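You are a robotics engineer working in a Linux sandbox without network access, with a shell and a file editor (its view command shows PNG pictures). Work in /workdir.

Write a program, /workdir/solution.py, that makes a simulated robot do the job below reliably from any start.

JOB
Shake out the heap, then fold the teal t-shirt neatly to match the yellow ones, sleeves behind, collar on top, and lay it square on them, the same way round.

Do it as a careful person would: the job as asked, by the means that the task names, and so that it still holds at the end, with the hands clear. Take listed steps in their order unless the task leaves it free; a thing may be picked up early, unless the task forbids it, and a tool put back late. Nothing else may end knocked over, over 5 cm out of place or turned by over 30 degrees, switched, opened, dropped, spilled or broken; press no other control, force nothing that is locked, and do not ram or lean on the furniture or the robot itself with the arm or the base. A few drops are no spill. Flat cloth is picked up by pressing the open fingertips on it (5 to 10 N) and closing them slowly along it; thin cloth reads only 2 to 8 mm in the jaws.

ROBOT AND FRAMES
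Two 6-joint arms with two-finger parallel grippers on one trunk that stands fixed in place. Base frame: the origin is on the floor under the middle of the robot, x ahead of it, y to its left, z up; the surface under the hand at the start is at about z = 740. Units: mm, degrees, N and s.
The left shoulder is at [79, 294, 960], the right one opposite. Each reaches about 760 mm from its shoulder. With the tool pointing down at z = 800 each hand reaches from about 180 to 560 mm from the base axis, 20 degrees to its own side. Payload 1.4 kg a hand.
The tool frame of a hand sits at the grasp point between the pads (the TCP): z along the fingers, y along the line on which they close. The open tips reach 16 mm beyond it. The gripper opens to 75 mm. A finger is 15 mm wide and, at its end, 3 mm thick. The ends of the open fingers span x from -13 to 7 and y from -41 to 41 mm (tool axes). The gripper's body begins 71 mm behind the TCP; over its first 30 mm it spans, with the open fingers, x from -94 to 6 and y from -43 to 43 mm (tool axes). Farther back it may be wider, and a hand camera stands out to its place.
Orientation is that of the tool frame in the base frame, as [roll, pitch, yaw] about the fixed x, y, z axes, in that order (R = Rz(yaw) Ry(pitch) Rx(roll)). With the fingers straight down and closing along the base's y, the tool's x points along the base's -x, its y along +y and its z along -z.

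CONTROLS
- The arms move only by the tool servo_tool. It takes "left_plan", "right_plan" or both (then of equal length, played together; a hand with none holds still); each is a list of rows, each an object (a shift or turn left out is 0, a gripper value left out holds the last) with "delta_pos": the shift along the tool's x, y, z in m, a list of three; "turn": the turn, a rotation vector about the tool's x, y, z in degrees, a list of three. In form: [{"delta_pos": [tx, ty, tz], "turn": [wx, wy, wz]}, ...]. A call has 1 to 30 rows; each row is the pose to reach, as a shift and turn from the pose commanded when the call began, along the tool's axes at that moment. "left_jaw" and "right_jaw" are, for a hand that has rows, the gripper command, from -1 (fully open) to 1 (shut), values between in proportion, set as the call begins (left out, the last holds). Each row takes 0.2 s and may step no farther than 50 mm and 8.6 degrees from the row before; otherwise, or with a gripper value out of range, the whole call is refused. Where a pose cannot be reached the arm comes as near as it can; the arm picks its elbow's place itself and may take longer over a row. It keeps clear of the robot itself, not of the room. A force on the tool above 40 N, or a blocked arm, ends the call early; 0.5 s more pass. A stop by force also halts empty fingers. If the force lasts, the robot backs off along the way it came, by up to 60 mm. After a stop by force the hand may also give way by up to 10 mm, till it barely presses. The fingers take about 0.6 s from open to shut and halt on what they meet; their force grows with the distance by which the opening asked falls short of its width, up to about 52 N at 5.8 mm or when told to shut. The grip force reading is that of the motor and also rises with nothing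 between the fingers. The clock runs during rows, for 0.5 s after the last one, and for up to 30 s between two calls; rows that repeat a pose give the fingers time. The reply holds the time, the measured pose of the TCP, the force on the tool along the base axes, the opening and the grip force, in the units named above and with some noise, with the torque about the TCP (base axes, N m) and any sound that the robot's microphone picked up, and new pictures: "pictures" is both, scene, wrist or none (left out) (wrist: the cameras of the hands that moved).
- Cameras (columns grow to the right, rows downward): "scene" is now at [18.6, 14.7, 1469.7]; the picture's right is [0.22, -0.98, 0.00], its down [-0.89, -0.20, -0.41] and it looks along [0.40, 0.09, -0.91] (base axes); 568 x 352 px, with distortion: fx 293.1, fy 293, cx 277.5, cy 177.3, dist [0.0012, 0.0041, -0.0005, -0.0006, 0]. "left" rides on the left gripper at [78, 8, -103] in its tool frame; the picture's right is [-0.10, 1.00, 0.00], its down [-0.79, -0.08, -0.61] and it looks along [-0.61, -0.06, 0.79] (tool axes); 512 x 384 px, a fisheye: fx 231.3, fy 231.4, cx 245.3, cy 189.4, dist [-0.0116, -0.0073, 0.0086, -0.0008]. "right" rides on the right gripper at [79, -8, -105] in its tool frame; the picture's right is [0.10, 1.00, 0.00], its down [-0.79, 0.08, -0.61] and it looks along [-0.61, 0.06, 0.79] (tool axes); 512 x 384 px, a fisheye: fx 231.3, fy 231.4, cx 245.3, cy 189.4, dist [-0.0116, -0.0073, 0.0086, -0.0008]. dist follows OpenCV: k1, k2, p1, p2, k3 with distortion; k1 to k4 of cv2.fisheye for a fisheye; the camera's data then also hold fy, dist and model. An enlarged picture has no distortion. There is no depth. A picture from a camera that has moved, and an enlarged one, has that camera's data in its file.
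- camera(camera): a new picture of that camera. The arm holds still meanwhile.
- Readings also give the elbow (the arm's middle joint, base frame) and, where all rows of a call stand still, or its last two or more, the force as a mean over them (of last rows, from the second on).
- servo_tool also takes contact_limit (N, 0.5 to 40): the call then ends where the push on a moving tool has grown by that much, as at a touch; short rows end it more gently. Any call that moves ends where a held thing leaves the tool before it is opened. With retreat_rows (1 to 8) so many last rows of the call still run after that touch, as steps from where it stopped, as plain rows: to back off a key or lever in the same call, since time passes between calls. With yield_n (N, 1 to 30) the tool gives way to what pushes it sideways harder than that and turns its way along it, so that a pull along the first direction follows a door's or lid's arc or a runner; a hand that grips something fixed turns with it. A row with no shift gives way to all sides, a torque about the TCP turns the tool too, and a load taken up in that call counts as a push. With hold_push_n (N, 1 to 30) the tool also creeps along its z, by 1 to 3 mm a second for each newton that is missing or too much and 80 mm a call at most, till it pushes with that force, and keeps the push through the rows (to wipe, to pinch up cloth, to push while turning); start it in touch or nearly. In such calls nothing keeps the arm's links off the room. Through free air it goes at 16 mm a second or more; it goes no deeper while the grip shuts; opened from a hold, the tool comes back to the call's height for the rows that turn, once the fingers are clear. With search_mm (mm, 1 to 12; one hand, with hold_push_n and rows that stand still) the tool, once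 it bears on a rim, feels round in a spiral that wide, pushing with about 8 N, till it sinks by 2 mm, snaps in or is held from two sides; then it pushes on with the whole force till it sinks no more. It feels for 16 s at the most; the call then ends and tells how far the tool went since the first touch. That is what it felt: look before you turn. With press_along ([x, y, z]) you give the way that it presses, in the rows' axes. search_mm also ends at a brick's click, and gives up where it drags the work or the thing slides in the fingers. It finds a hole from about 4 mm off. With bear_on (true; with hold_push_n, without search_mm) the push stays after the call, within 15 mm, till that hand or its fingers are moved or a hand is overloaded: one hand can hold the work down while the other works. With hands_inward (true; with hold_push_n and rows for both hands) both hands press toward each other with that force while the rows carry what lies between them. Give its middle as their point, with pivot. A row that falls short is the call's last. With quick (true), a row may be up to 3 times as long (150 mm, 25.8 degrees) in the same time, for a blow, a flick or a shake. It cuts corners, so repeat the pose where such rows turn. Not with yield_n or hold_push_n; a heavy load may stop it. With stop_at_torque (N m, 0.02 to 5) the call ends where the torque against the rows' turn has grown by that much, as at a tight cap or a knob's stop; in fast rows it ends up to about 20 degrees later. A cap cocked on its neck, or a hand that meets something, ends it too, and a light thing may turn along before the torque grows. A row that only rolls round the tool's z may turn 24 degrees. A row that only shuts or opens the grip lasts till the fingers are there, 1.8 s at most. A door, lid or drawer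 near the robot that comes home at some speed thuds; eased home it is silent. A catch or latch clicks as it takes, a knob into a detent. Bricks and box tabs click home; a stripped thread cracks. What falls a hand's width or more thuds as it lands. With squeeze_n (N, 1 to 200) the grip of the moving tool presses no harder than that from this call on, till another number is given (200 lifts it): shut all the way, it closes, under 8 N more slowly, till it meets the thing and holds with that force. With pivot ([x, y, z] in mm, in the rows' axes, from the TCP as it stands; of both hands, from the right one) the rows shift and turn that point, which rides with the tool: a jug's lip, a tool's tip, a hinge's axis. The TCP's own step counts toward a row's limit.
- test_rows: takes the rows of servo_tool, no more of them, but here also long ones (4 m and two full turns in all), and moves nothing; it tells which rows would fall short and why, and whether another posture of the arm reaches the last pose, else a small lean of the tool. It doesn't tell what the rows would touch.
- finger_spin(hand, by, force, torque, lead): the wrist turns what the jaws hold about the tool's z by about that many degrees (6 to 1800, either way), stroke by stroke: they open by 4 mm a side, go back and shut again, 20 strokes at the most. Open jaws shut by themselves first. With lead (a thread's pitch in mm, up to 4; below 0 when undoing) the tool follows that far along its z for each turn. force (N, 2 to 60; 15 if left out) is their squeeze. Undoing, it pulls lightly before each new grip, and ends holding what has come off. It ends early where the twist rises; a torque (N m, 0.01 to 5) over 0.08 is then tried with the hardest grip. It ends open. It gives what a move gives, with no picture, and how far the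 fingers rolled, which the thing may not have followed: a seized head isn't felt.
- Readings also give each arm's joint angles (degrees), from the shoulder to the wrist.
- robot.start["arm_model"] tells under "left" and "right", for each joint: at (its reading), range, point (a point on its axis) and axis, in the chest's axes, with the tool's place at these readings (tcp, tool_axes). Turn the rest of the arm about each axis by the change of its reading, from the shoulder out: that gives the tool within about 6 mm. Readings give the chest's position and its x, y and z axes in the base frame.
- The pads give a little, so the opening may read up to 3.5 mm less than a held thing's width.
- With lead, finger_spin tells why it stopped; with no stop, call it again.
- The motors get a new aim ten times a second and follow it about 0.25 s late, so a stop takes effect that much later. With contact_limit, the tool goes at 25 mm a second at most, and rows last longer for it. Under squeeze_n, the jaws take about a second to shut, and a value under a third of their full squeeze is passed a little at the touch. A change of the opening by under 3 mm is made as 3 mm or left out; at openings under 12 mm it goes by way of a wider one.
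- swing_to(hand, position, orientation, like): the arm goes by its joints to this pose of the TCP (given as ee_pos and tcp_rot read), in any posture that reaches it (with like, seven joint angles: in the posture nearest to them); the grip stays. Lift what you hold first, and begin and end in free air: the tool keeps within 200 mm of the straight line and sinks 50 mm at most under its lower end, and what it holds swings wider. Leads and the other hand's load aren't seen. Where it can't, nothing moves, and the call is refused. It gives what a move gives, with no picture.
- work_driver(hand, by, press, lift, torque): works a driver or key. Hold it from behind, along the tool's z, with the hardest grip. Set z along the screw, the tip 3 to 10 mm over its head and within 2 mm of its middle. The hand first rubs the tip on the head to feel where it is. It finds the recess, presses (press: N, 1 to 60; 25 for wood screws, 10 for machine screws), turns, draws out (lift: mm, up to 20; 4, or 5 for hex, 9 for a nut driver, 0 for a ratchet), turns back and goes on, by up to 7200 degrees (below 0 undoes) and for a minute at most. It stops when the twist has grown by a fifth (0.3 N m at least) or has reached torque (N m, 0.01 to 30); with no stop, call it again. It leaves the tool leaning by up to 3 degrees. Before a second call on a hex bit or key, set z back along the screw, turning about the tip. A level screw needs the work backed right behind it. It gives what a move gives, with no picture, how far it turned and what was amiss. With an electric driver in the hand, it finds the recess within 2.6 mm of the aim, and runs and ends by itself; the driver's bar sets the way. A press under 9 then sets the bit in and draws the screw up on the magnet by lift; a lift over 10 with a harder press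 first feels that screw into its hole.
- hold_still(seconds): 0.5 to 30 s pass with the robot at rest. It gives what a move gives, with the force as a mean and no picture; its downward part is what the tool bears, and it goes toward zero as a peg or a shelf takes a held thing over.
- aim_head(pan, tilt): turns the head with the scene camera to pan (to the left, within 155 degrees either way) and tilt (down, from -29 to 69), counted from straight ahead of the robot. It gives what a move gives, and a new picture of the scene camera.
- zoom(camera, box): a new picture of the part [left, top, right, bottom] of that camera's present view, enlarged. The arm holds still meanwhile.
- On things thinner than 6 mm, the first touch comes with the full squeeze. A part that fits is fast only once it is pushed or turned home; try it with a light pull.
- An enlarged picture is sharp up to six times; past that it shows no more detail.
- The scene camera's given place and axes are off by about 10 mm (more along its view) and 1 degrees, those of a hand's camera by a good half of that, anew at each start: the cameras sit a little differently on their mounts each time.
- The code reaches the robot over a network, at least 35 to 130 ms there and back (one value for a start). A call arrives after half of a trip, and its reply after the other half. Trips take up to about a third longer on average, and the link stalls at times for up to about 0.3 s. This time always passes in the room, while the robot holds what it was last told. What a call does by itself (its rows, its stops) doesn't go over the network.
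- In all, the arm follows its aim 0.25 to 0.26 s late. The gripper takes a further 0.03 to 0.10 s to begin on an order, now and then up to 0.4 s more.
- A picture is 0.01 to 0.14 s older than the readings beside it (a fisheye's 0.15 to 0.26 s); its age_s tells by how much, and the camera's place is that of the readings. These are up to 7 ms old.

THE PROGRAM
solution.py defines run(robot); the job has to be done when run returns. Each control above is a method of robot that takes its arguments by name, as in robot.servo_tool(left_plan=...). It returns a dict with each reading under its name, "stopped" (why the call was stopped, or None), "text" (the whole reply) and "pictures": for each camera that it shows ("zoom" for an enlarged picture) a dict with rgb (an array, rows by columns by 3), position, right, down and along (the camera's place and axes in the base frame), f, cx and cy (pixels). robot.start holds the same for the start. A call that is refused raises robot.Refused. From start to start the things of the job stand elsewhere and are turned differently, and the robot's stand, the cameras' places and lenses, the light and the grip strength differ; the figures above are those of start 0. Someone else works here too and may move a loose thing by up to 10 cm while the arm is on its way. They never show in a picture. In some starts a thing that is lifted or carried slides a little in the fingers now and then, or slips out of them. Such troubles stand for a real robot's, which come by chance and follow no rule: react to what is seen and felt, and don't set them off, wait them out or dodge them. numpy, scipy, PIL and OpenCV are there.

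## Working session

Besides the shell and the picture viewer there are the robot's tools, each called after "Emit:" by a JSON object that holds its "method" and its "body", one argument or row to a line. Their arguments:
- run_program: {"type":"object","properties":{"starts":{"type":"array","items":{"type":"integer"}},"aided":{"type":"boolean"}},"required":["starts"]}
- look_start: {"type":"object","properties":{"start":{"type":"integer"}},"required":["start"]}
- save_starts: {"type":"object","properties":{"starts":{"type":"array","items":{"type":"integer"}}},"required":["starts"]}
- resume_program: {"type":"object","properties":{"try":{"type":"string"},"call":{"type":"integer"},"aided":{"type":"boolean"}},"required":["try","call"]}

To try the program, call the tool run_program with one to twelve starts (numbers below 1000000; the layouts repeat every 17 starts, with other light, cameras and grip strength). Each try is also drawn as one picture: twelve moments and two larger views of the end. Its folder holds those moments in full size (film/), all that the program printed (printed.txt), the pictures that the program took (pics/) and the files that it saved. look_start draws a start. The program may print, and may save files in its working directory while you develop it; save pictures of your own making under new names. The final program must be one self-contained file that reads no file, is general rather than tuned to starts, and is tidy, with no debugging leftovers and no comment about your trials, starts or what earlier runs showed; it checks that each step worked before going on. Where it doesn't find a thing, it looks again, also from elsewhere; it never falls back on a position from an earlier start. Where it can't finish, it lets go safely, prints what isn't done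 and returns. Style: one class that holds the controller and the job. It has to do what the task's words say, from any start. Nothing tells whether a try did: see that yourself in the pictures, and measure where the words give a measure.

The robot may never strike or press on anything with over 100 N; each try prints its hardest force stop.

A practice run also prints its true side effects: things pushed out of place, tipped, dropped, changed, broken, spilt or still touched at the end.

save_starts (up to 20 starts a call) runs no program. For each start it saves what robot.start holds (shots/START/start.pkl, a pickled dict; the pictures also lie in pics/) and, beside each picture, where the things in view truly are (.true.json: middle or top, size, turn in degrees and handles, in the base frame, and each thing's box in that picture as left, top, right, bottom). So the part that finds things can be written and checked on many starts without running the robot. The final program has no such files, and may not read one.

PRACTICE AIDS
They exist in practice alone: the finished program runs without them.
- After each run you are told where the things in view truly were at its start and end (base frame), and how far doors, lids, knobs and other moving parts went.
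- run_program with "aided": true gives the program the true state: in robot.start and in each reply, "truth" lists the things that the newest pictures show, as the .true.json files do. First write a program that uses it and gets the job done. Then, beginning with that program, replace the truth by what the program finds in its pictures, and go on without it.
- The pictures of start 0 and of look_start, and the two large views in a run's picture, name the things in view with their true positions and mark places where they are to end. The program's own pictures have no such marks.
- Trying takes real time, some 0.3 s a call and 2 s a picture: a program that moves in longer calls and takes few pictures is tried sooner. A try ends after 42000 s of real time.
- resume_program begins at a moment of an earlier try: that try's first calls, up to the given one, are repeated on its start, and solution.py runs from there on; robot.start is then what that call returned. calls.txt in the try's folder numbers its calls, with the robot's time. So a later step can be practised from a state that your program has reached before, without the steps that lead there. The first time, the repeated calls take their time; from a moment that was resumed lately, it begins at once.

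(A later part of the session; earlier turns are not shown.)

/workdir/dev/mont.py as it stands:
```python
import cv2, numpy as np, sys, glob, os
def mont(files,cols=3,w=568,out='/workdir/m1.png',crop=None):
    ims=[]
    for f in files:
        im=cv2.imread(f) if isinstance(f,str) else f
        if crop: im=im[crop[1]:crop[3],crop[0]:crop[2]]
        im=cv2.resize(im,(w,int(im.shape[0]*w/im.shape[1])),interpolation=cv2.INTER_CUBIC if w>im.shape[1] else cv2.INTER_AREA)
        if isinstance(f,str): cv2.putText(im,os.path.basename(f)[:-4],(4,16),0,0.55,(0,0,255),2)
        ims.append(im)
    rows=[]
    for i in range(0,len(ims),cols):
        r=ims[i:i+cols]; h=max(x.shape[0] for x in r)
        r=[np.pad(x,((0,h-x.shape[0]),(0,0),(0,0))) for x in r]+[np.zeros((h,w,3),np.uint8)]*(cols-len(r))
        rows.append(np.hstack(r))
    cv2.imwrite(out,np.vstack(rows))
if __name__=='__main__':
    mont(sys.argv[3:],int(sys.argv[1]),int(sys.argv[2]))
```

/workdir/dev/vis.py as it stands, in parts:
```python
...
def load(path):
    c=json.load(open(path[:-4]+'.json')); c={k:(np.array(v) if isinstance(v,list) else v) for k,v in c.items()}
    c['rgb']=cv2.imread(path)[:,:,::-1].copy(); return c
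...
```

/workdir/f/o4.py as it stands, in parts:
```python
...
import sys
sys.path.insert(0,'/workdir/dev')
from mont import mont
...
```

View /workdir/m2.png

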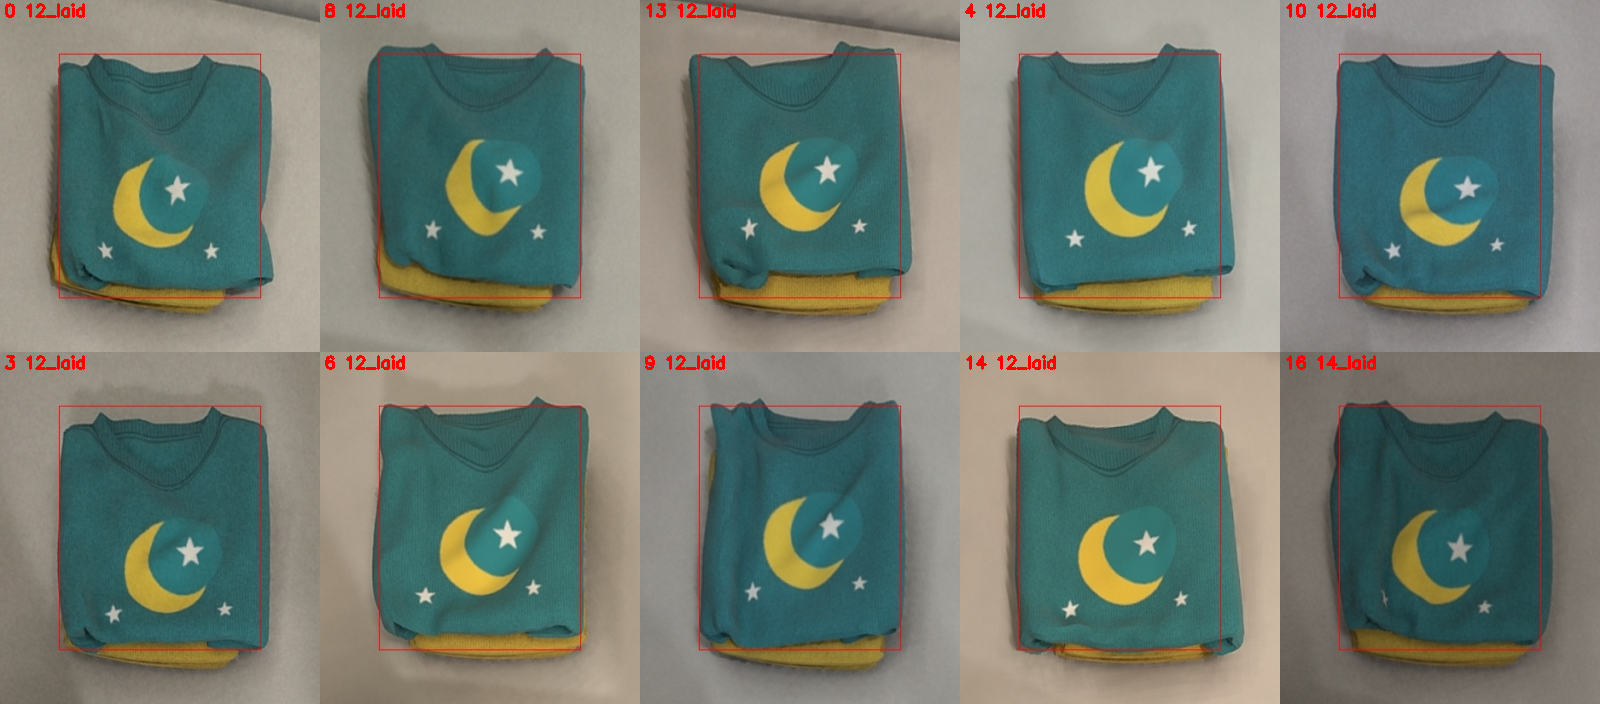

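View /workdir/m1.png

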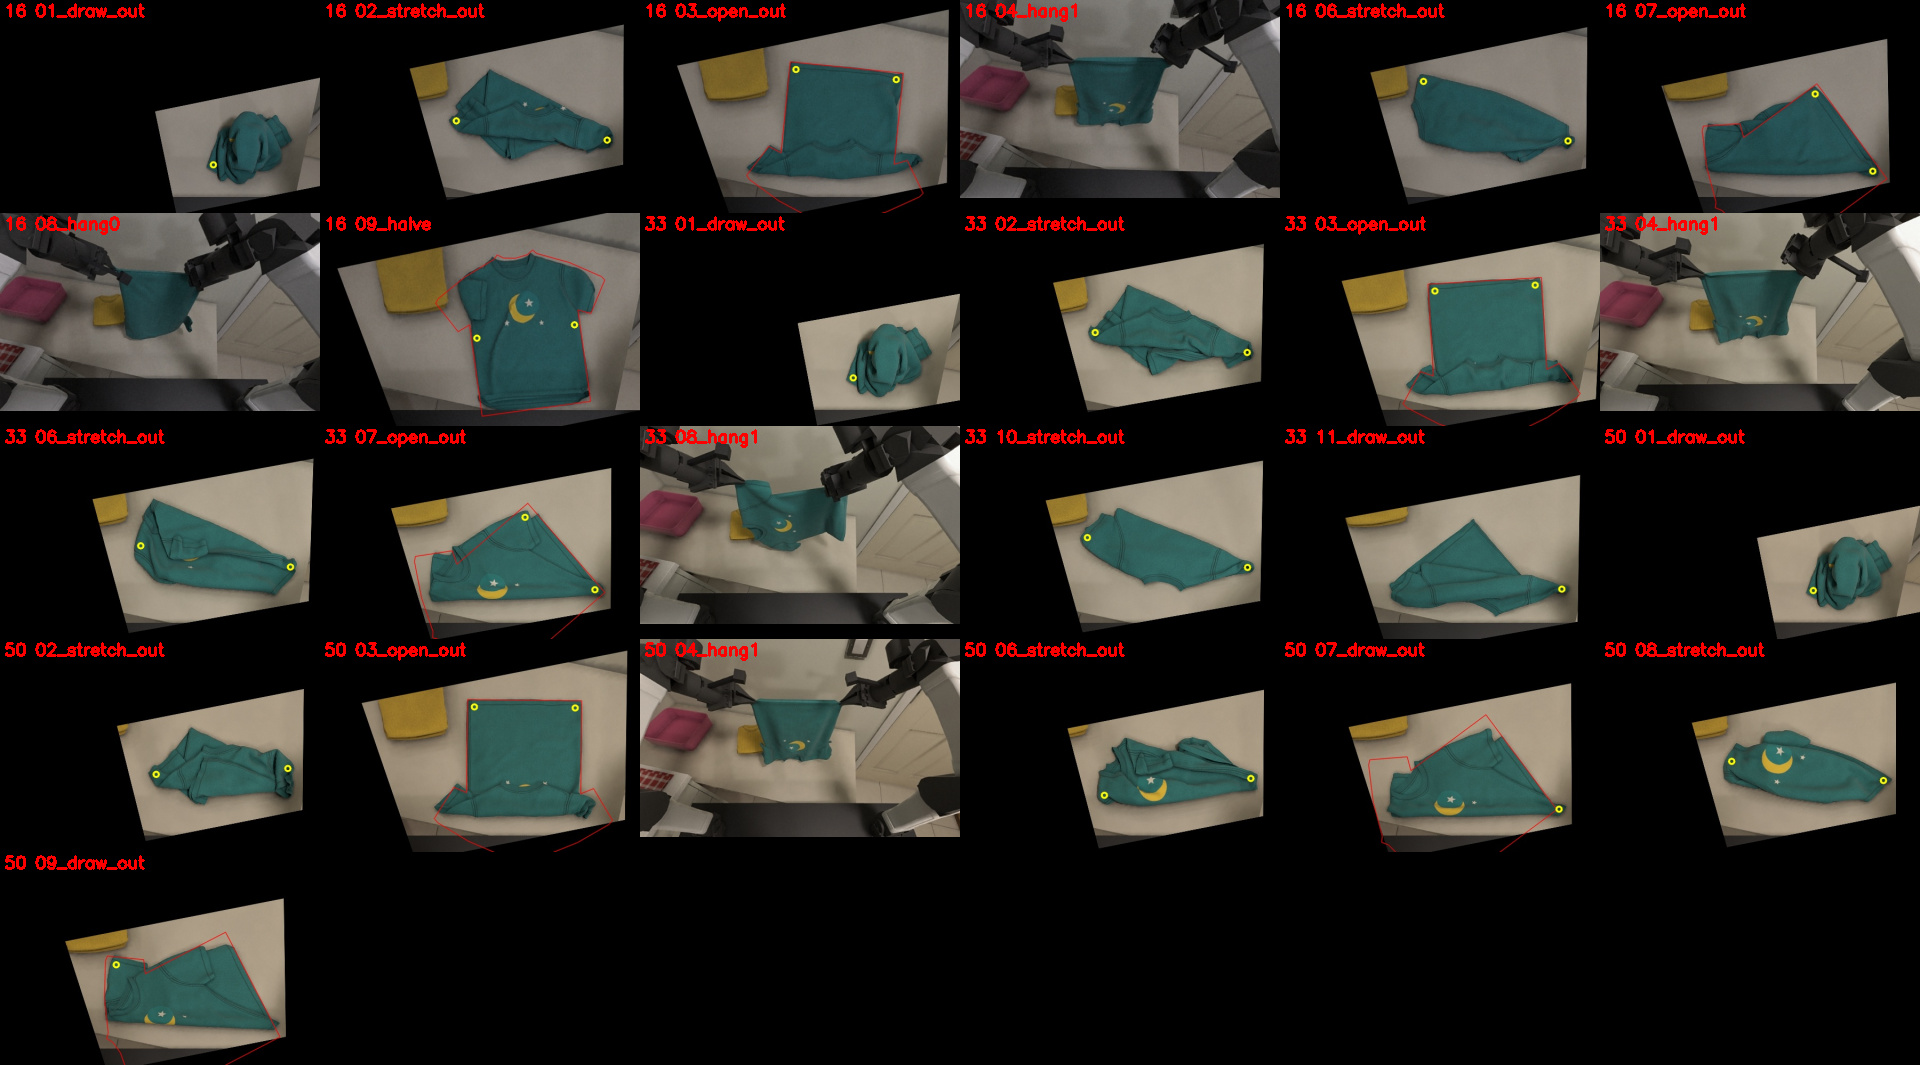

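```bash
cd /workdir; for s in 0 8 13 4 10 3 6 9 14 16; do echo == $s $(grep -A2 "^OP lay_on" runs/020_start$s/log.txt | grep aim); grep "^SHOT.*\(hang\|end\)\|LAID\|JUDGE" runs/020_start$s/log.txt | cut -c1-200 | tr -s ' ' | sed 's/real.*//;s/SHOT //'; done; cat > dev/cyc.py <<'EOF'
import sys,glob,cv2,numpy as np
sys.path.insert(0,'/workdir/dev')
from mont import mont
run,starts,pat,part,cols,w=sys.argv[1:7]
ims=[]
for s in starts.split(','):
    for f in sorted(glob.glob(f'/workdir/runs/{int(run):03d}_start{s}/top*{pat}.jpg')):
        im=cv2.imread(f); im={'h':im[:,:349],'r':im[:,349:861],'l':im[:,861:],'a':im}[part].copy()
        im=cv2.resize(im,(int(w),int(w)*im.shape[0]//im.shape[1]),interpolation=cv2.INTER_AREA)
        cv2.putText(im,s+' '+f.split('_')[-1][:-4],(4,16),0,0.55,(0,0,255),2); ims.append(im)
mont(ims,int(cols),int(w))
EOF
python3 dev/cyc.py 20 0,8,13,4,10,3,6,9,14 'end' h 9 215
```

```text
== 0 aim r [ 4. -9.3 -7.9] aim l [ 2.5 4.1 -0.7]
c0hang r [-163 79 336] l [-14 122 328] centre [-77 99 227] neck [ 20 134 274] corners [ 15 150 287] [ 19 155 101] [-33 87 20] [-84 138 198] w 6.2 8.0 
c0end r [-93 68 36] l [65 66 24] centre [-16 -3 15] neck [93 7 9] corners [100 41 1] [ 69 -30 1] [-3 32 1] [-14 -35 12] w 6.0 5.8 
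c1hang r [-154 70 348] l [ -6 120 317] centre [-79 88 227] neck [ 25 125 262] corners [ 23 142 273] [ -1 138 91] [-59 80 16] [-90 110 197] w 6.0 5.5 
c1end r [-97 60 40] l [59 65 21] centre [ -8 -12 13] neck [97 17 9] corners [97 43 1] [ 86 -30 1] [10 22 0] [ -2 -48 9] w 4.8 5.5 
c2hang r [-165 54 342] l [-16 112 320] centre [-84 76 226] neck [ 18 118 266] corners [ 13 134 276] [ -3 131 93] [-55 71 18] [-89 97 193] w 4.8 5.5 
c2end r [-104 53 37] l [56 66 19] centre [-12 -17 12] neck [95 13 8] corners [94 42 1] [ 78 -39 1] [16 13 1] [ -2 -52 10] w 4.8 5.5 
JUDGE [] edges [[-104.0, 108.0], [-103.0, 96.0]] extremes [[-105.0, 116.0], [-106.0, 97.0]] pile [464.6 263.1 17.3]
LAID centre [-12 -16 11] top 38.0 neck [95 12 5] corners [94 42] [ 78 -39] [16 13] [ -2 -52] open 0.28
== 8 aim r [ -4.8 -10.3 -4.8] aim l [ 2.6 -4.1 0.4]
c0hang r [-159 80 337] l [ -6 127 325] centre [-66 104 220] neck [ 27 157 267] corners [ 13 157 313] [ 11 159 88] [-21 116 8] [-40 141 207] w 4.8 5.2 
c0end r [-85 72 36] l [77 74 21] centre [-1 -1 13] neck [114 0 7] corners [102 75 10] [58 -5 4] [23 55 0] [ 44 -17 9] w 4.6 5.0 
c1hang r [-146 75 342] l [ 8 129 315] centre [-63 102 217] neck [ 38 154 255] corners [ 24 159 303] [ -1 155 79] [-36 114 3] [-35 136 198] w 4.3 5.0 
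c1end r [-87 65 37] l [66 76 12] centre [ 3 -5 12] neck [113 7 -1] corners [91 80 2] [ 71 -16 5] [36 48 0] [ 47 -19 8] w 4.3 5.0 
c2hang r [-160 61 340] l [ -4 130 318] centre [-72 97 218] neck [ 22 160 258] corners [ 9 161 305] [-16 156 81] [-43 114 6] [-45 137 200] w 4.2 4.9 
c2end r [-98 58 35] l [73 73 22] centre [ 0 -10 12] neck [115 3 4] corners [97 73 14] [ 60 -16 5] [19 44 0] [ 48 -22 9] w 4.2 4.9 
JUDGE [] edges [[-98.0, 117.0], [-96.0, 102.0]] extremes [[-103.0, 125.0], [-98.0, 107.0]] pile [438. 254.6 10.7]
LAID centre [ 0 -10 12] top 41.0 neck [117 -2 -1] corners [96 72] [ 60 -16] [19 44] [ 48 -22] open 0.29
== 13 aim r None aim l [ 2.6 1.1 -4.1]
c0hang r [-153 82 331] l [ -7 130 331] centre [-55 108 224] neck [ 36 157 282] corners [ 12 159 279] [ 42 169 113] [ 11 130 20] [-53 141 204] w 4.4 5.2 
c0end r [-82 81 31] l [76 74 25] centre [ 6 -1 12] neck [122 14 9] corners [92 30 1] [ 94 -31 1] [49 37 0] [ 20 -30 5] w 4.2 5.2 
c1hang r [-144 86 341] l [ 8 129 322] centre [-53 106 223] neck [ 46 152 270] corners [ 25 149 265] [ 34 162 101] [ -7 124 11] [-50 134 198] w 4.2 5.2 
c1end r [-85 80 31] l [74 75 26] centre [ 9 -2 12] neck [124 16 11] corners [93 30 1] [100 -29 2] [45 43 1] [ 23 -33 7] w 4.2 5.2 
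c2hang r [-153 77 342] l [ 2 127 323] centre [-60 101 224] neck [ 41 151 270] corners [ 16 146 267] [ 26 153 100] [-13 114 12] [-58 129 200] w 4.2 5.2 
c2end r [-86 84 32] l [76 78 22] centre [ 6 0 11] neck [124 18 11] corners [95 31 1] [ 89 -22 2] [35 45 1] [ 25 -33 8] w 4.0 5.2 
JUDGE [] edges [[-93.0, 113.0], [-100.0, 98.0]] extremes [[-104.0, 124.0], [-104.0, 104.0]] pile [451.5 255.3 18. ]
LAID centre [ 5 -1 10] top 34.0 neck [119 15 -2] corners [93 33] [ 89 -22] [32 44] [ 24 -34] open 0.3
== 4 aim r [0.6 7.8 5.2] aim l [ 0.5 -0.4 1.8]
c0hang r [-167 66 323] l [ -3 128 324] centre [-70 108 226] neck [ 35 146 273] corners [ 11 142 273] [ 28 152 109] [-16 110 14] [-74 133 206] w 3.8 6.1 
c0end r [-93 61 13] l [80 72 20] centre [ 3 0 13] neck [117 9 0] corners [89 25 1] [ 98 -23 1] [36 51 1] [ 9 -35 10] w 3.4 6.1 
c1hang r [-151 69 316] l [ 15 128 315] centre [-56 107 218] neck [ 52 144 262] corners [ 28 136 262] [ 35 158 96] [ -6 113 5] [-53 129 194] w 3.2 6.1 
c1end r [-93 60 13] l [81 73 20] centre [ 7 -1 12] neck [118 14 -4] corners [90 26 1] [102 -30 1] [47 44 0] [ 14 -37 8] w 3.2 5.9 
c2hang r [-160 64 327] l [ 11 128 316] centre [-65 103 222] neck [ 46 142 262] corners [ 20 132 263] [ 16 156 96] [-19 99 9] [-59 122 197] w 3.1 5.9 
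c2end r [-97 61 14] l [81 73 16] centre [ 2 -2 12] neck [118 9 -2] corners [88 26 1] [ 93 -32 1] [32 42 0] [ 10 -33 13] w 3.1 5.4 
JUDGE [] edges [[-97.0, 115.0], [-102.0, 94.0]] extremes [[-108.0, 124.0], [-108.0, 97.0]] pile [441.3 254.2 19.1]
LAID centre [ 2 -2 11] top 34.0 neck [119 7 -4] corners [89 25] [ 93 -33] [32 42] [ 10 -34] open 0.3
== 10 aim r [ 0.6 2.7 -0.7] aim l [ 1. -0.1 -1.6]
c0hang r [-153 67 328] l [ -6 121 331] centre [-77 100 228] neck [ 32 137 273] corners [ 8 131 284] [ 15 149 101] [-26 109 16] [-78 121 212] w 6.0 6.2 
c0end r [-84 61 23] l [74 71 19] centre [-11 0 12] neck [108 6 3] corners [85 38 1] [ 63 -26 1] [12 38 1] [ -1 -26 5] w 5.3 6.0 
c1hang r [-137 63 329] l [ 8 121 321] centre [-70 94 225] neck [ 42 134 260] corners [ 17 128 271] [ 0 140 89] [-31 95 9] [-72 113 204] w 5.3 6.0 
c1end r [-84 60 21] l [74 70 20] centre [-6 -2 11] neck [112 8 3] corners [85 38 1] [ 73 -40 3] [37 31 1] [ 4 -27 10] w 5.2 5.5 
c2hang r [-140 64 329] l [ 10 120 321] centre [-68 92 224] neck [ 47 127 262] corners [ 18 125 270] [ 4 134 90] [-23 85 10] [-66 107 203] w 5.3 5.5 
c2end r [-82 62 25] l [80 66 23] centre [-8 -4 12] neck [114 -2 4] corners [87 31 1] [ 65 -41 3] [31 25 1] [ 4 -29 5] w 5.2 5.4 
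JUDGE [] edges [[-109.0, 109.0], [-105.0, 99.0]] extremes [[-115.0, 118.0], [-106.0, 101.0]] pile [453.3 266. 5.5]
LAID centre [-8 -3 10] top 43.0 neck [113 -3 1] corners [86 31] [ 65 -41] [31 25] [ 4 -29] open 0.31
== 3 aim r [ 4.4 -5.1 -7.2] aim l [4. 0.3 1.7]
c0hang r [-162 78 335] l [-18 124 324] centre [-75 99 223] neck [ 17 134 267] corners [ 11 155 281] [ 41 138 99] [-27 75 13] [-93 132 210] w 5.6 5.0 
c0end r [-87 72 32] l [64 69 20] centre [-12 0 13] neck [95 1 10] corners [89 32 1] [ 76 -29 1] [26 34 0] [-25 -15 5] w 5.3 5.0 
c1hang r [-147 78 339] l [ -2 125 315] centre [-67 96 219] neck [ 32 130 256] corners [ 22 145 261] [ 28 144 85] [-38 76 8] [-84 121 199] w 5.3 4.7 
c1end r [-92 59 33] l [62 66 21] centre [-8 -9 12] neck [99 1 13] corners [94 24 1] [ 89 -30 1] [29 36 0] [-14 -36 8] w 5.3 4.7 
c2hang r [-158 58 343] l [-13 117 314] centre [-80 81 220] neck [ 21 121 254] corners [ 11 134 254] [ 9 129 83] [-50 59 10] [-96 99 203] w 5.3 4.7 
c2end r [-98 57 32] l [59 67 18] centre [-12 -13 11] neck [97 1 11] corners [90 21 1] [ 81 -27 1] [15 28 0] [-12 -38 5] w 5.3 4.7 
JUDGE [] edges [[-109.0, 103.0], [-101.0, 94.0]] extremes [[-116.0, 114.0], [-102.0, 97.0]] pile [461.4 263.4 7.5]
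LAID centre [-11 -12 10] top 37.0 neck [99 0 10] corners [90 21] [ 81 -27] [15 28] [-12 -39] open 0.29
== 6 aim r None aim l [ 5. 6.3 -3. ]
c0hang r [-160 101 329] l [ 2 133 330] centre [-68 121 220] neck [ 36 143 267] corners [ 24 140 285] [ 25 156 97] [-19 125 7] [-62 150 200] w 4.8 4.5 
c0end r [-86 95 33] l [83 70 25] centre [-10 16 14] neck [103 4 3] corners [91 35 3] [ 60 -20 4] [22 60 0] [ -2 -18 12] w 4.5 4.5 
c1hang r [-143 100 338] l [ 20 133 319] centre [-62 115 221] neck [ 49 134 253] corners [ 38 134 269] [ 14 160 87] [-36 112 3] [-60 145 200] w 4.5 4.5 
c1end r [-91 83 28] l [80 72 23] centre [-6 8 13] neck [106 6 5] corners [93 34 1] [ 77 -28 3] [45 52 0] [ 0 -25 9] w 4.5 4.5 
c2hang r [-158 80 331] l [ 8 132 320] centre [-70 104 216] neck [ 39 135 254] corners [ 26 134 268] [ 11 145 82] [-32 108 1] [-66 128 197] w 4.5 4.5 
c2end r [-93 83 31] l [81 71 20] centre [-5 6 12] neck [109 7 1] corners [91 31 1] [ 77 -25 2] [36 49 0] [ 1 -24 9] w 4.5 4.5 
JUDGE [] edges [[-98.0, 113.0], [-96.0, 97.0]] extremes [[-103.0, 118.0], [-100.0, 101.0]] pile [428.9 261.9 5. ]
LAID centre [-4 7 11] top 39.0 neck [110 5 1] corners [91 31] [ 76 -26] [36 48] [ 1 -25] open 0.29
== 9 aim r [1.6 1.9 1.8] aim l [ 5.3 8.2 -0.7]
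c0hang r [-160 63 320] l [ 1 116 331] centre [-71 93 218] neck [ 33 132 262] corners [ 2 114 262] [ 8 143 89] [-14 87 8] [-76 122 204] w 3.8 4.5 
c0end r [-93 58 19] l [82 62 17] centre [-9 -7 12] neck [111 -8 1] corners [64 6 1] [ 67 -20 4] [24 50 0] [ -4 -41 9] w 3.8 4.5 
c1hang r [-144 54 322] l [ 16 117 317] centre [-67 87 212] neck [ 45 129 245] corners [ 9 115 245] [ -5 133 71] [-25 69 1] [-72 115 196] w 3.8 4.5 
c1end r [-93 52 18] l [88 62 22] centre [ 0 -8 12] neck [119 -5 -4] corners [73 6 5] [ 78 -16 7] [31 47 0] [ 4 -47 9] w 3.8 4.5 
c2hang r [-153 43 322] l [ 9 113 317] centre [-72 75 211] neck [ 39 124 244] corners [ 1 110 246] [-15 128 71] [-24 56 5] [-74 100 193] w 3.8 4.2 
c2end r [-95 49 19] l [89 64 22] centre [ 0 -9 12] neck [123 -8 -3] corners [73 11 1] [ 74 -16 10] [18 43 0] [ 14 -36 9] w 3.5 4.2 
JUDGE [] edges [[-106.0, 116.0], [-96.0, 91.0]] extremes [[-111.0, 122.0], [-97.0, 96.0]] pile [454.5 278.4 0.6]
LAID centre [ 2 -10 11] top 38.0 neck [122 -10 -8] corners [73 10] [ 74 -17] [18 43] [ 14 -36] open 0.28
== 14 aim r None aim l [ 3.8 1.9 -6.5]
c0hang r [-157 96 333] l [-13 144 332] centre [-79 123 226] neck [ 24 164 276] corners [ 4 159 274] [ 3 173 99] [-11 120 17] [-89 150 209] w 6.4 5.4 
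c0end r [-79 91 27] l [72 89 27] centre [-15 20 13] neck [107 26 11] corners [82 46 1] [51 -2 2] [ 1 56 1] [-9 -3 8] w 6.4 5.4 
c1hang r [-140 96 334] l [ 8 142 326] centre [-65 123 222] neck [ 41 161 267] corners [ 22 154 265] [ 6 181 94] [ -7 123 10] [-70 144 203] w 6.4 5.4 
c1end r [-78 92 27] l [75 87 27] centre [-10 16 12] neck [110 30 1] corners [85 45 1] [54 -7 3] [ 6 45 1] [-6 -7 8] w 6.1 5.1 
c2hang r [-146 95 335] l [ 4 141 326] centre [-71 119 223] neck [ 38 158 266] corners [ 17 151 264] [ -3 178 95] [-11 115 11] [-73 137 202] w 6.1 5.1 
c2end r [-83 89 26] l [73 87 27] centre [-16 14 12] neck [102 24 4] corners [83 42 1] [ 43 -16 4] [ 1 42 1] [-6 -9 8] w 6.1 5.1 
JUDGE [] edges [[-112.0, 100.0], [-106.0, 96.0]] extremes [[-117.0, 113.0], [-114.0, 98.0]] pile [439.4 267.3 23.4]
LAID centre [-16 16 10] top 35.0 neck [102 21 1] corners [82 42] [ 43 -16] [ 1 42] [ -5 -11] open 0.31
== 16 aim r None aim l [ 0.6 0.2 -1. ]
c0hang r [-167 79 337] l [-11 126 330] centre [-74 104 227] neck [ 21 143 275] corners [ 4 145 277] [ 20 169 106] [-39 103 23] [-57 154 205] w 5.5 5.5 
c0end r [-94 74 34] l [72 72 23] centre [-6 -2 13] neck [105 6 9] corners [97 49 1] [ 81 -27 1] [-3 21 1] [18 -8 7] w 5.2 5.2 
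JUDGE [] edges [[-105.0, 106.0], [-103.0, 100.0]] extremes [[-108.0, 120.0], [-105.0, 104.0]] pile [453.5 248.6 13.6]
LAID centre [-6 -2 12] top 43.0 neck [103 4 4] corners [97 49] [ 81 -28] [-3 21] [18 -9] open 0.29
```

View /workdir/m1.png

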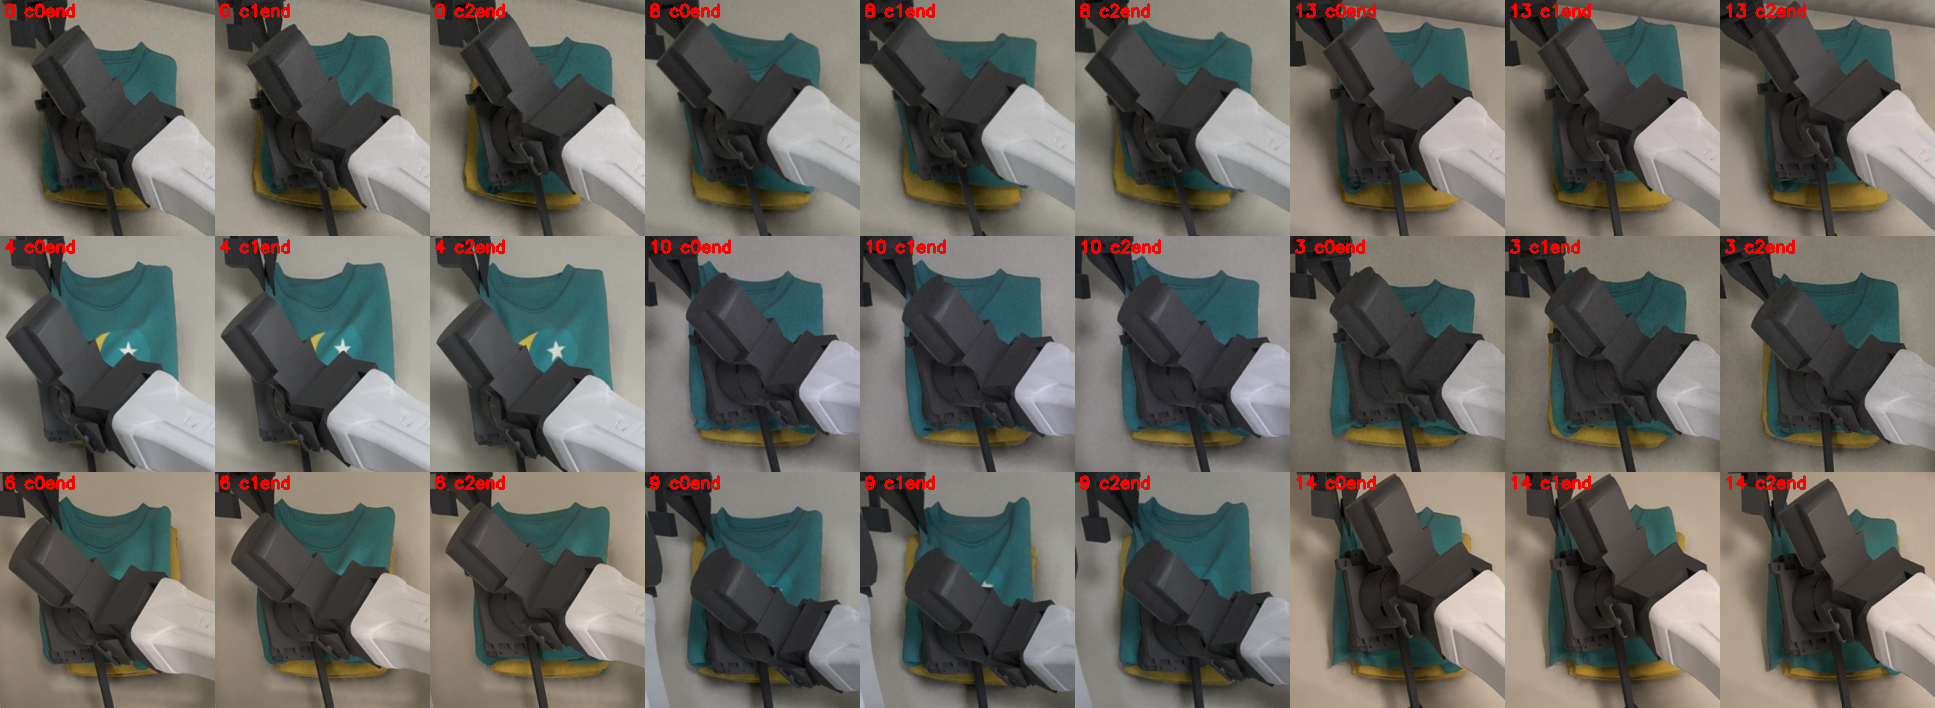

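```bash
cd /workdir; python3 dev/cyc.py 20 0,8,13,4,10,3,6,9 'c0*' r 6 320; cp m1.png m2.png;  python3 dev/cyc.py 20 0,8,13,4 'c0*' l 6 320; grep -B3 -A6 SHORT runs/020_start13/log.txt | cut -c1-260; grep "push\|STACK" runs/020_start{3,16}/log.txt | cut -c1-220
```

```text
  carried t=145.1 real=3591 | r p=[348 313 814] d=[ 5  6 18] F=[ -5 -11   1] w=4.0 | l p=[504 354 804] d=[-6 -3  8] F=[-4 -1  3] w=5.2
SHOT c2end r [-86  84  32] l [76 78 22] centre [ 6  0 11] neck [124  18  11] corners [95 31  1] [ 89 -22   2] [35 45  1] [ 25 -33   8] w 4.0 5.2 real 3668
  carried t=147.0 real=3735 | r p=[348 313 814] d=[ 5  6 18] F=[ -6 -12   2] w=4.0 | l p=[505 353 804] d=[-5 -3  8] F=[-3 -1  2] w=5.2
SHORT None ['right hand out of reach, approached as far as the arm can: row 1 (row 1: the arm is stretched; short by 0.0 mm and 3.0 degrees)']
   at t=148.7 real=3836 | r p=[349 317 818] d=[ 6 10 23] F=[ 7 11  1] w=34.9 | l p=[509 355 804] d=[-1 -2  8] F=[-4 -2  0] w=35.3
SEE 5 share 0.25 t=156 real=3932 [(0.3, 816.0, [[534, 316], [547, 262], [473, 309], [488, 232]])]
JUDGE [] edges [[-93.0, 113.0], [-100.0, 98.0]] extremes [[-104.0, 124.0], [-104.0, 104.0]] pile [451.5 255.3  18. ]
LAID centre [ 5 -1 10] top 34.0 neck [119  15  -2] corners [93 33] [ 89 -22] [32 44] [ 24 -34] open 0.3
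  plan 31 l -72/5/0 -72/0/0 -72/-10/0 -72/-15/0 -72/-15/0 -72/-15/0 -72/-15/0 -72/-15/0 -72/-15/0 -72/-15/0 -72/-15/0 -72/-5/0 -72/0/0 -72/0/0
  plan 325 l 98/-5/10 98/-5/0 98/5/0 98/10/0 98/20/0 98/25/0 98/30/0 108/25/0 108/35/0 108/40/0 108/35/0 108/25/0 108/20/0 108/20/0
--
  plan 4836 l 179/15/0 179/15/0 -171/-5/10 -171/-5/10 -171/-5/10 159/-15/10 149/-5/0 149/-5/0
  plan 49 l -101/-25/-30 -91/-20/-30 -81/-15/-30 -81/-10/-30 -81/-10/-30 -71/-5/-10 -71/0/0 -71/0/0
  push [180. 178.  52.   0.] cost 17 opening 75 19/-15/0
SHORT stopped in row 2 (left hand): the force on the tool passed its limit at 40 N (the readings are from after the stop); the commanded pose is now the measured one []
   at t=189.2 real=4518 | l p=[389 537 747] d=[0 0 0] F=[-8 -6  1] w=75.0
LETGO
  plan 11 l 19/0/0 19/-5/0 19/-15/0 19/-15/0 19/-15/0 19/-5/0 19/0/0 19/5/0
  plan 4813 l 179/15/0 179/15/0 -171/-5/10 -171/-5/10 -171/-5/10 159/-15/10 149/-5/0 149/-5/0
  plan 62 l 69/35/30 79/30/30 89/20/30 99/15/30 89/15/30 89/15/20 89/15/10 89/15/10
  push [180. 178.  52.   0.] cost 11 opening 75 19/-15/0
runs/020_start3/log.txt:  push [ 90.  66. 196.  -6.] cost 14 opening 75 -84/-15/0
runs/020_start3/log.txt:STACK [490.6 438.3  10.5] expected [526.9 448.6   1.6] home [529.3 447.7   1.8] [([489.0, 445.0], 6.0), ([496.0, 446.0], 5.0)]
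runs/020_start3/log.txt:  push [ 0.  6. 40. -5.] cost 37 opening 0 -74/-15/40
runs/020_start3/log.txt:STACK [525.8 443.9   9. ] expected [529.3 447.7   5.7] home [529.3 447.7   1.8] [([525.0, 451.0], 5.0), ([532.0, 453.0], 4.0)]
runs/020_start16/log.txt:  push [  0.   2. 113.  -3.] cost 28 opening 0 -78/0/40
runs/020_start16/log.txt:STACK [563.  277.1  16. ] expected [563.1 276.6  10.2] home [563.1 276.6   8.7] [([565.0, 280.0], 15.0), ([558.0, 278.0], 13.0)]
```

View /workdir/m2.png

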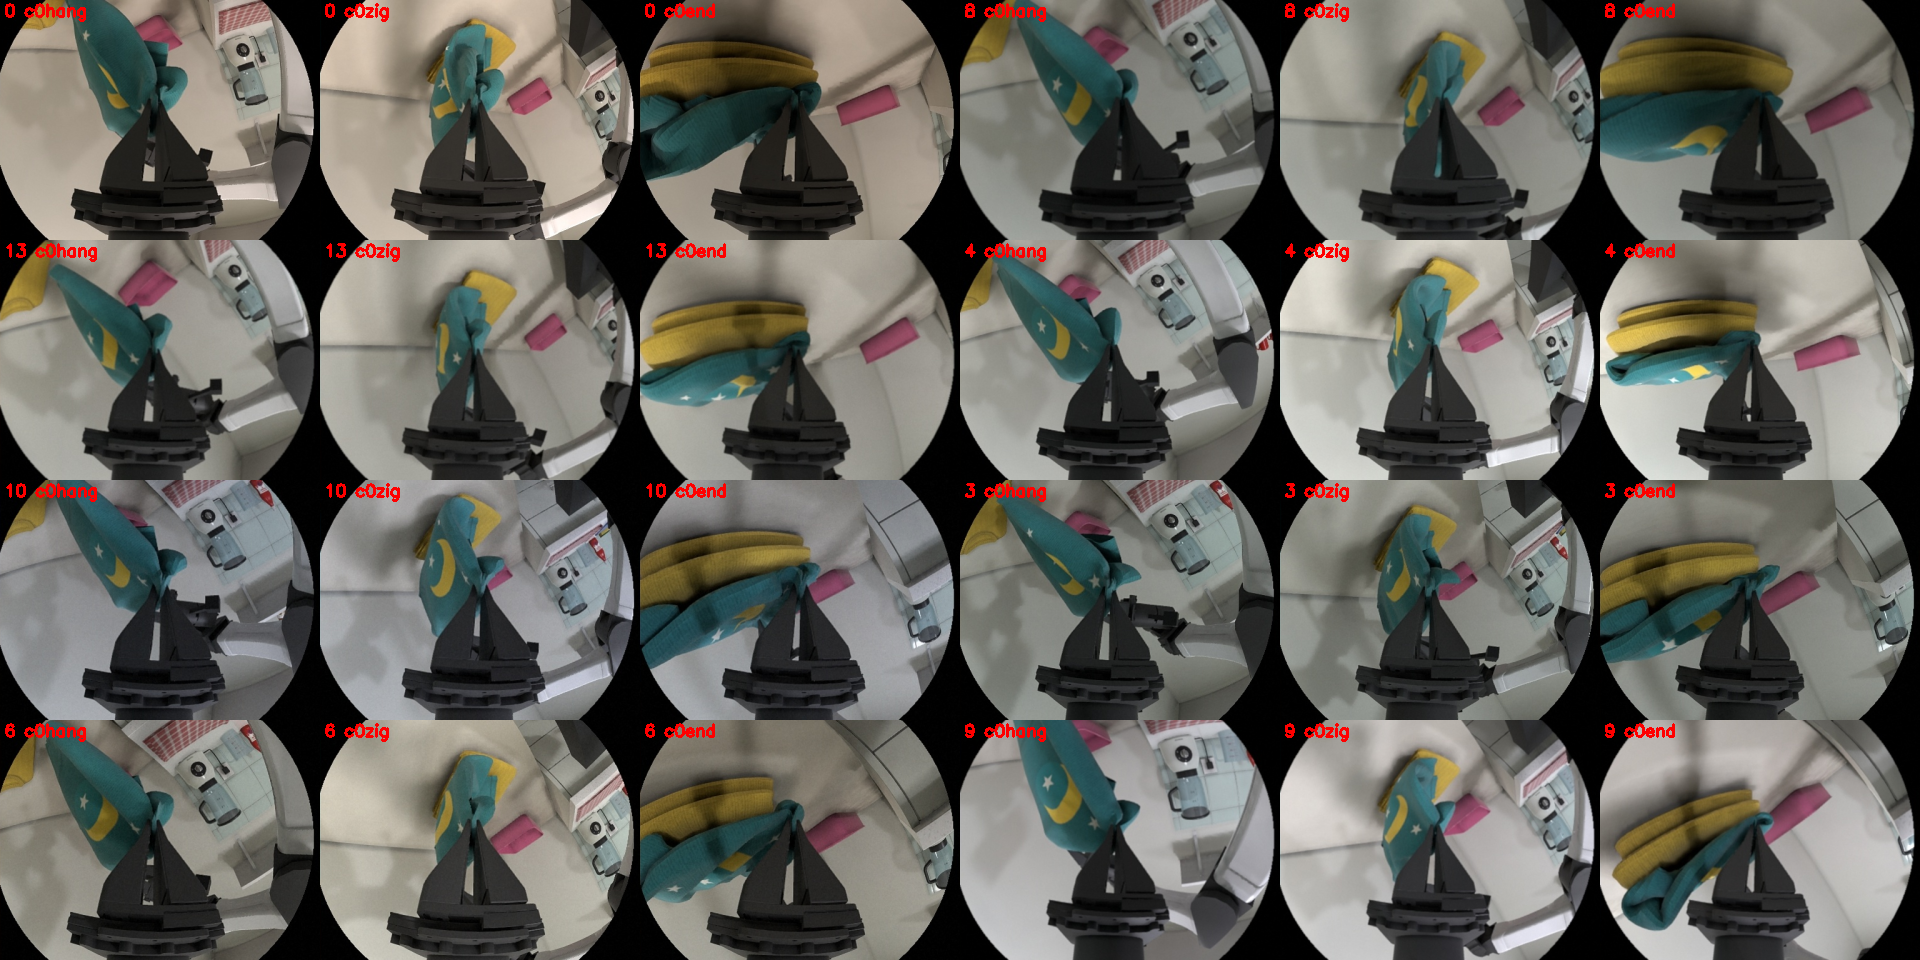

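View /workdir/m1.png

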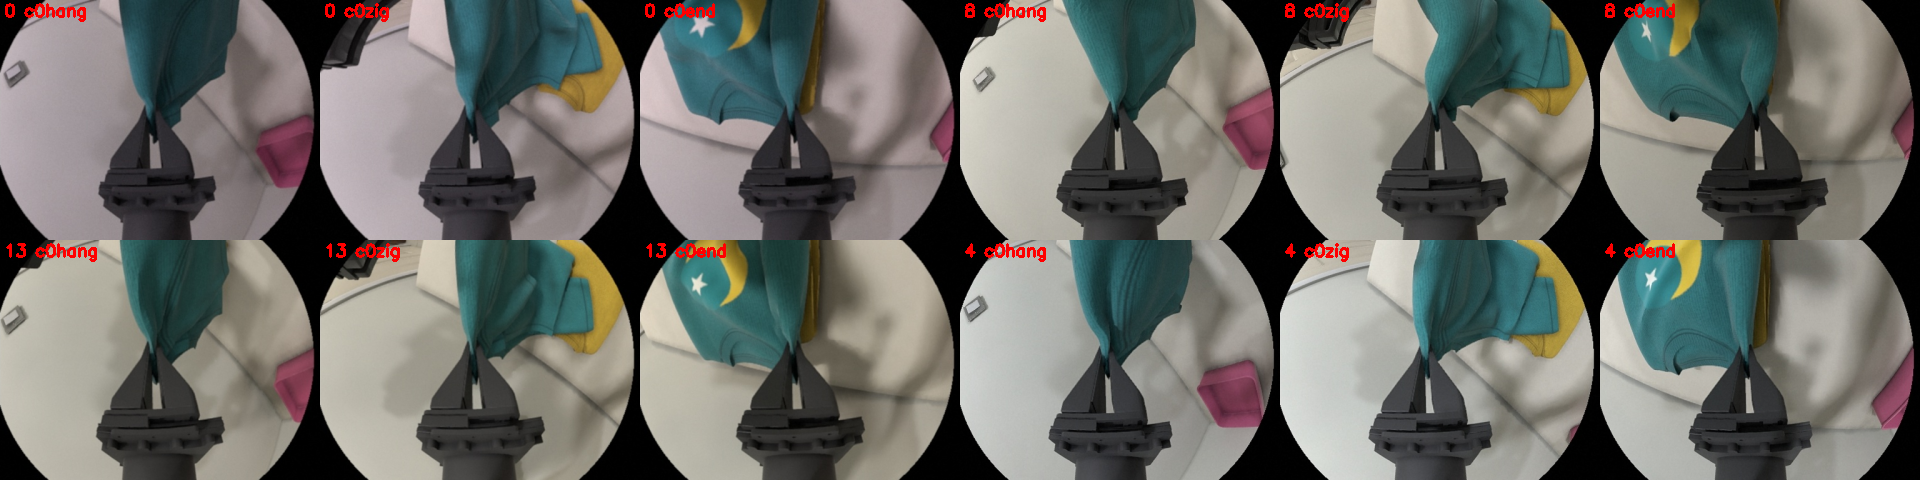

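```bash
cd /workdir; ls runs/020_start0/pics | tr '\n' ' ' | cut -c1-1800; echo; cat runs/020_start0/pics/$(ls runs/020_start0/pics | grep right.json | head -2 | tail -1); echo; head -c 1200 runs/020_start0/calls.txt; python3 -c "
import pickle;s=pickle.load(open('shots/0/start.pkl','rb'));print(s['arm_model']['right']);print({k:v for k,v in s['pictures']['right'].items() if k!='rgb'})"
```

```text
000_left.json 000_left.png 000_right.json 000_right.png 000_scene.json 000_scene.png 002_left.json 002_left.png 003_right.json 003_right.png 005_scene.json 005_scene.png 006_scene.json 006_scene.png 007_scene.json 007_scene.png 008_scene.json 008_scene.png 010_scene.json 010_scene.png 011_zoom.json 011_zoom.png 013_scene.json 013_scene.png 014_zoom.json 014_zoom.png 015_scene.json 015_scene.png 016_zoom.json 016_zoom.png 017_left.json 017_left.png 017_right.json 017_right.png 017_scene.json 017_scene.png 032_scene.json 032_scene.png 033_zoom.json 033_zoom.png 034_scene.json 034_scene.png 036_scene.json 036_scene.png 037_zoom.json 037_zoom.png 038_scene.json 038_scene.png 045_scene.json 045_scene.png 046_scene.json 046_scene.png 047_zoom.json 047_zoom.png 048_scene.json 048_scene.png 049_zoom.json 049_zoom.png 050_scene.json 050_scene.png 051_left.json 051_left.png 051_right.json 051_right.png 051_scene.json 051_scene.png 061_left.json 061_left.png 061_right.json 061_right.png 061_scene.json 061_scene.png 062_zoom.json 062_zoom.png 064_left.json 064_left.png 064_right.json 064_right.png 064_scene.json 064_scene.png 065_zoom.json 065_zoom.png 067_left.json 067_left.png 067_right.json 067_right.png 067_scene.json 067_scene.png 068_zoom.json 068_zoom.png 071_left.json 071_left.png 071_right.json 071_right.png 071_scene.json 071_scene.png 072_zoom.json 072_zoom.png 074_left.json 074_left.png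 074_right.json 074_right.png 074_scene.json 074_scene.png 075_zoom.json 075_zoom.png 077_left.json 077_left.png 077_right.json 077_right.png 077_scene.json 077_scene.png 078_zoom.json 078_zoom.png 081_left.json 081_left.png 081_right.json 081_right.png 081_scene.json 081_scene.png 082_zoom.json 082_zoom.png 084_left.json 084_left.png 084_right.json 084_right.png 084_scene.json 084_scene.

{"position": [189.8, -51.7, 1091.5], "right": [-0.1112, 0.9938, -0.0081], "down": [0.7822, 0.0926, 0.6161], "along": [0.613, 0.0622, -0.7876], "f": 231.3, "cx": 245.3, "cy": 189.4, "fy": 231.4, "dist": [-0.0116, -0.0073, 0.0086, -0.0008], "model": "fisheye", "age_s": 0.222}
1 0.8 s servo_tool
2 0.9 s camera
3 1.1 s camera
4 4.3 s servo_tool
5 6.0 s aim_head
6 8.1 s aim_head
7 9.6 s aim_head
8 12.5 s aim_head
9 14.2 s servo_tool
10 15.4 s aim_head
11 15.6 s zoom
12 18.2 s servo_tool
13 19.7 s aim_head
14 19.9 s zoom
15 21.5 s aim_head
16 21.7 s zoom
17 27.8 s servo_tool
18 29.0 s servo_tool
19 29.8 s servo_tool
20 31.5 s servo_tool
21 37.1 s servo_tool
22 38.1 s servo_tool
23 41.0 s servo_tool
24 43.0 s servo_tool
25 48.7 s servo_tool
26 50.1 s servo_tool
27 53.8 s servo_tool
28 54.9 s aim_head
29 55.1 s zoom
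30 57.1 s aim_head
31 58.9 s servo_tool
32 60.1 s aim_head
33 60.2 s zoom
34 63.4 s servo_tool
35 64.9 s servo_tool
36 66.8 s servo_tool
37 69.8 s servo_tool
38 71.0 s servo_tool
39 73.8 s servo_tool
40 75.1 s aim_head
41 76.3 s aim_head
42 76.4 s zoom
43 78.5 s aim_head
44 78.6 s zoom
45 80.4 s aim_head
46 88.9 s servo_tool
47 90.0 s servo_tool
48 90.9 s servo_tool
49 92.4 s servo_tool
50 98.0 s servo_tool
51 99.0 s servo_tool
52 104.1 s servo_tool
53 105.6 s servo_tool
54 106.5 s servo_tool
55 106.6 s zoom
56 109.7 s servo_tool
57 110.5 s servo_tool
58 110.7 s zoom
59 113.9 s servo_tool
60 114.8 s servo_tool
61 114.9 s zoom
62 117.6 s servo_tool{'at': [45.63, 19.59, 0.0, 79.8, 80.64, 90.58, 44.89], 'range': [[-148.0, 173.0], [-88.0, 118.0], [0.0, 0.0], [2.0, 175.0], [-88.0, 88.0], [2.0, 178.0], [-118.0, 118.0]], 'point': [[60.0, -300.0, -40.9], [74.0, -285.7, 0.0], [74.0, -285.7, 0.0], [135.9, -222.4, 248.7], [311.7, -42.6, 268.0], [339.4, -14.5, 193.9], [312.0, -43.0, 158.7]], 'axis': [[0.0, 0.0, 1.0], [-0.7148, 0.6993, 0.0], [0.0, 0.0, 0.0], [-0.7148, 0.6993, 0.0], [-0.7148, 0.6993, 0.0], [-0.6993, -0.7148, 0.0005], [0.0068, -0.0074, -1.0]], 'slides': [False, False, False, False, False, False, False], 'tcp': [268.9, -44.5, 27.4], 'tool_axes': [[-0.9999, -0.0129, -0.0067], [-0.0129, 0.9999, -0.0075], [0.0068, -0.0074, -1.0]]}
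{'position': array([ 190. ,  -51.7, 1091.5]), 'right': array([-0.1107,  0.9938, -0.0081]), 'down': array([0.7824, 0.0923, 0.6159]), 'along': array([ 0.6129,  0.062 , -0.7878]), 'f': 231.3, 'cx': 245.3, 'cy': 189.4, 'fy': 231.4, 'dist': array([-0.0116, -0.0073,  0.0086, -0.0008]), 'model': 'fisheye', 'age_s': 0.198}
```

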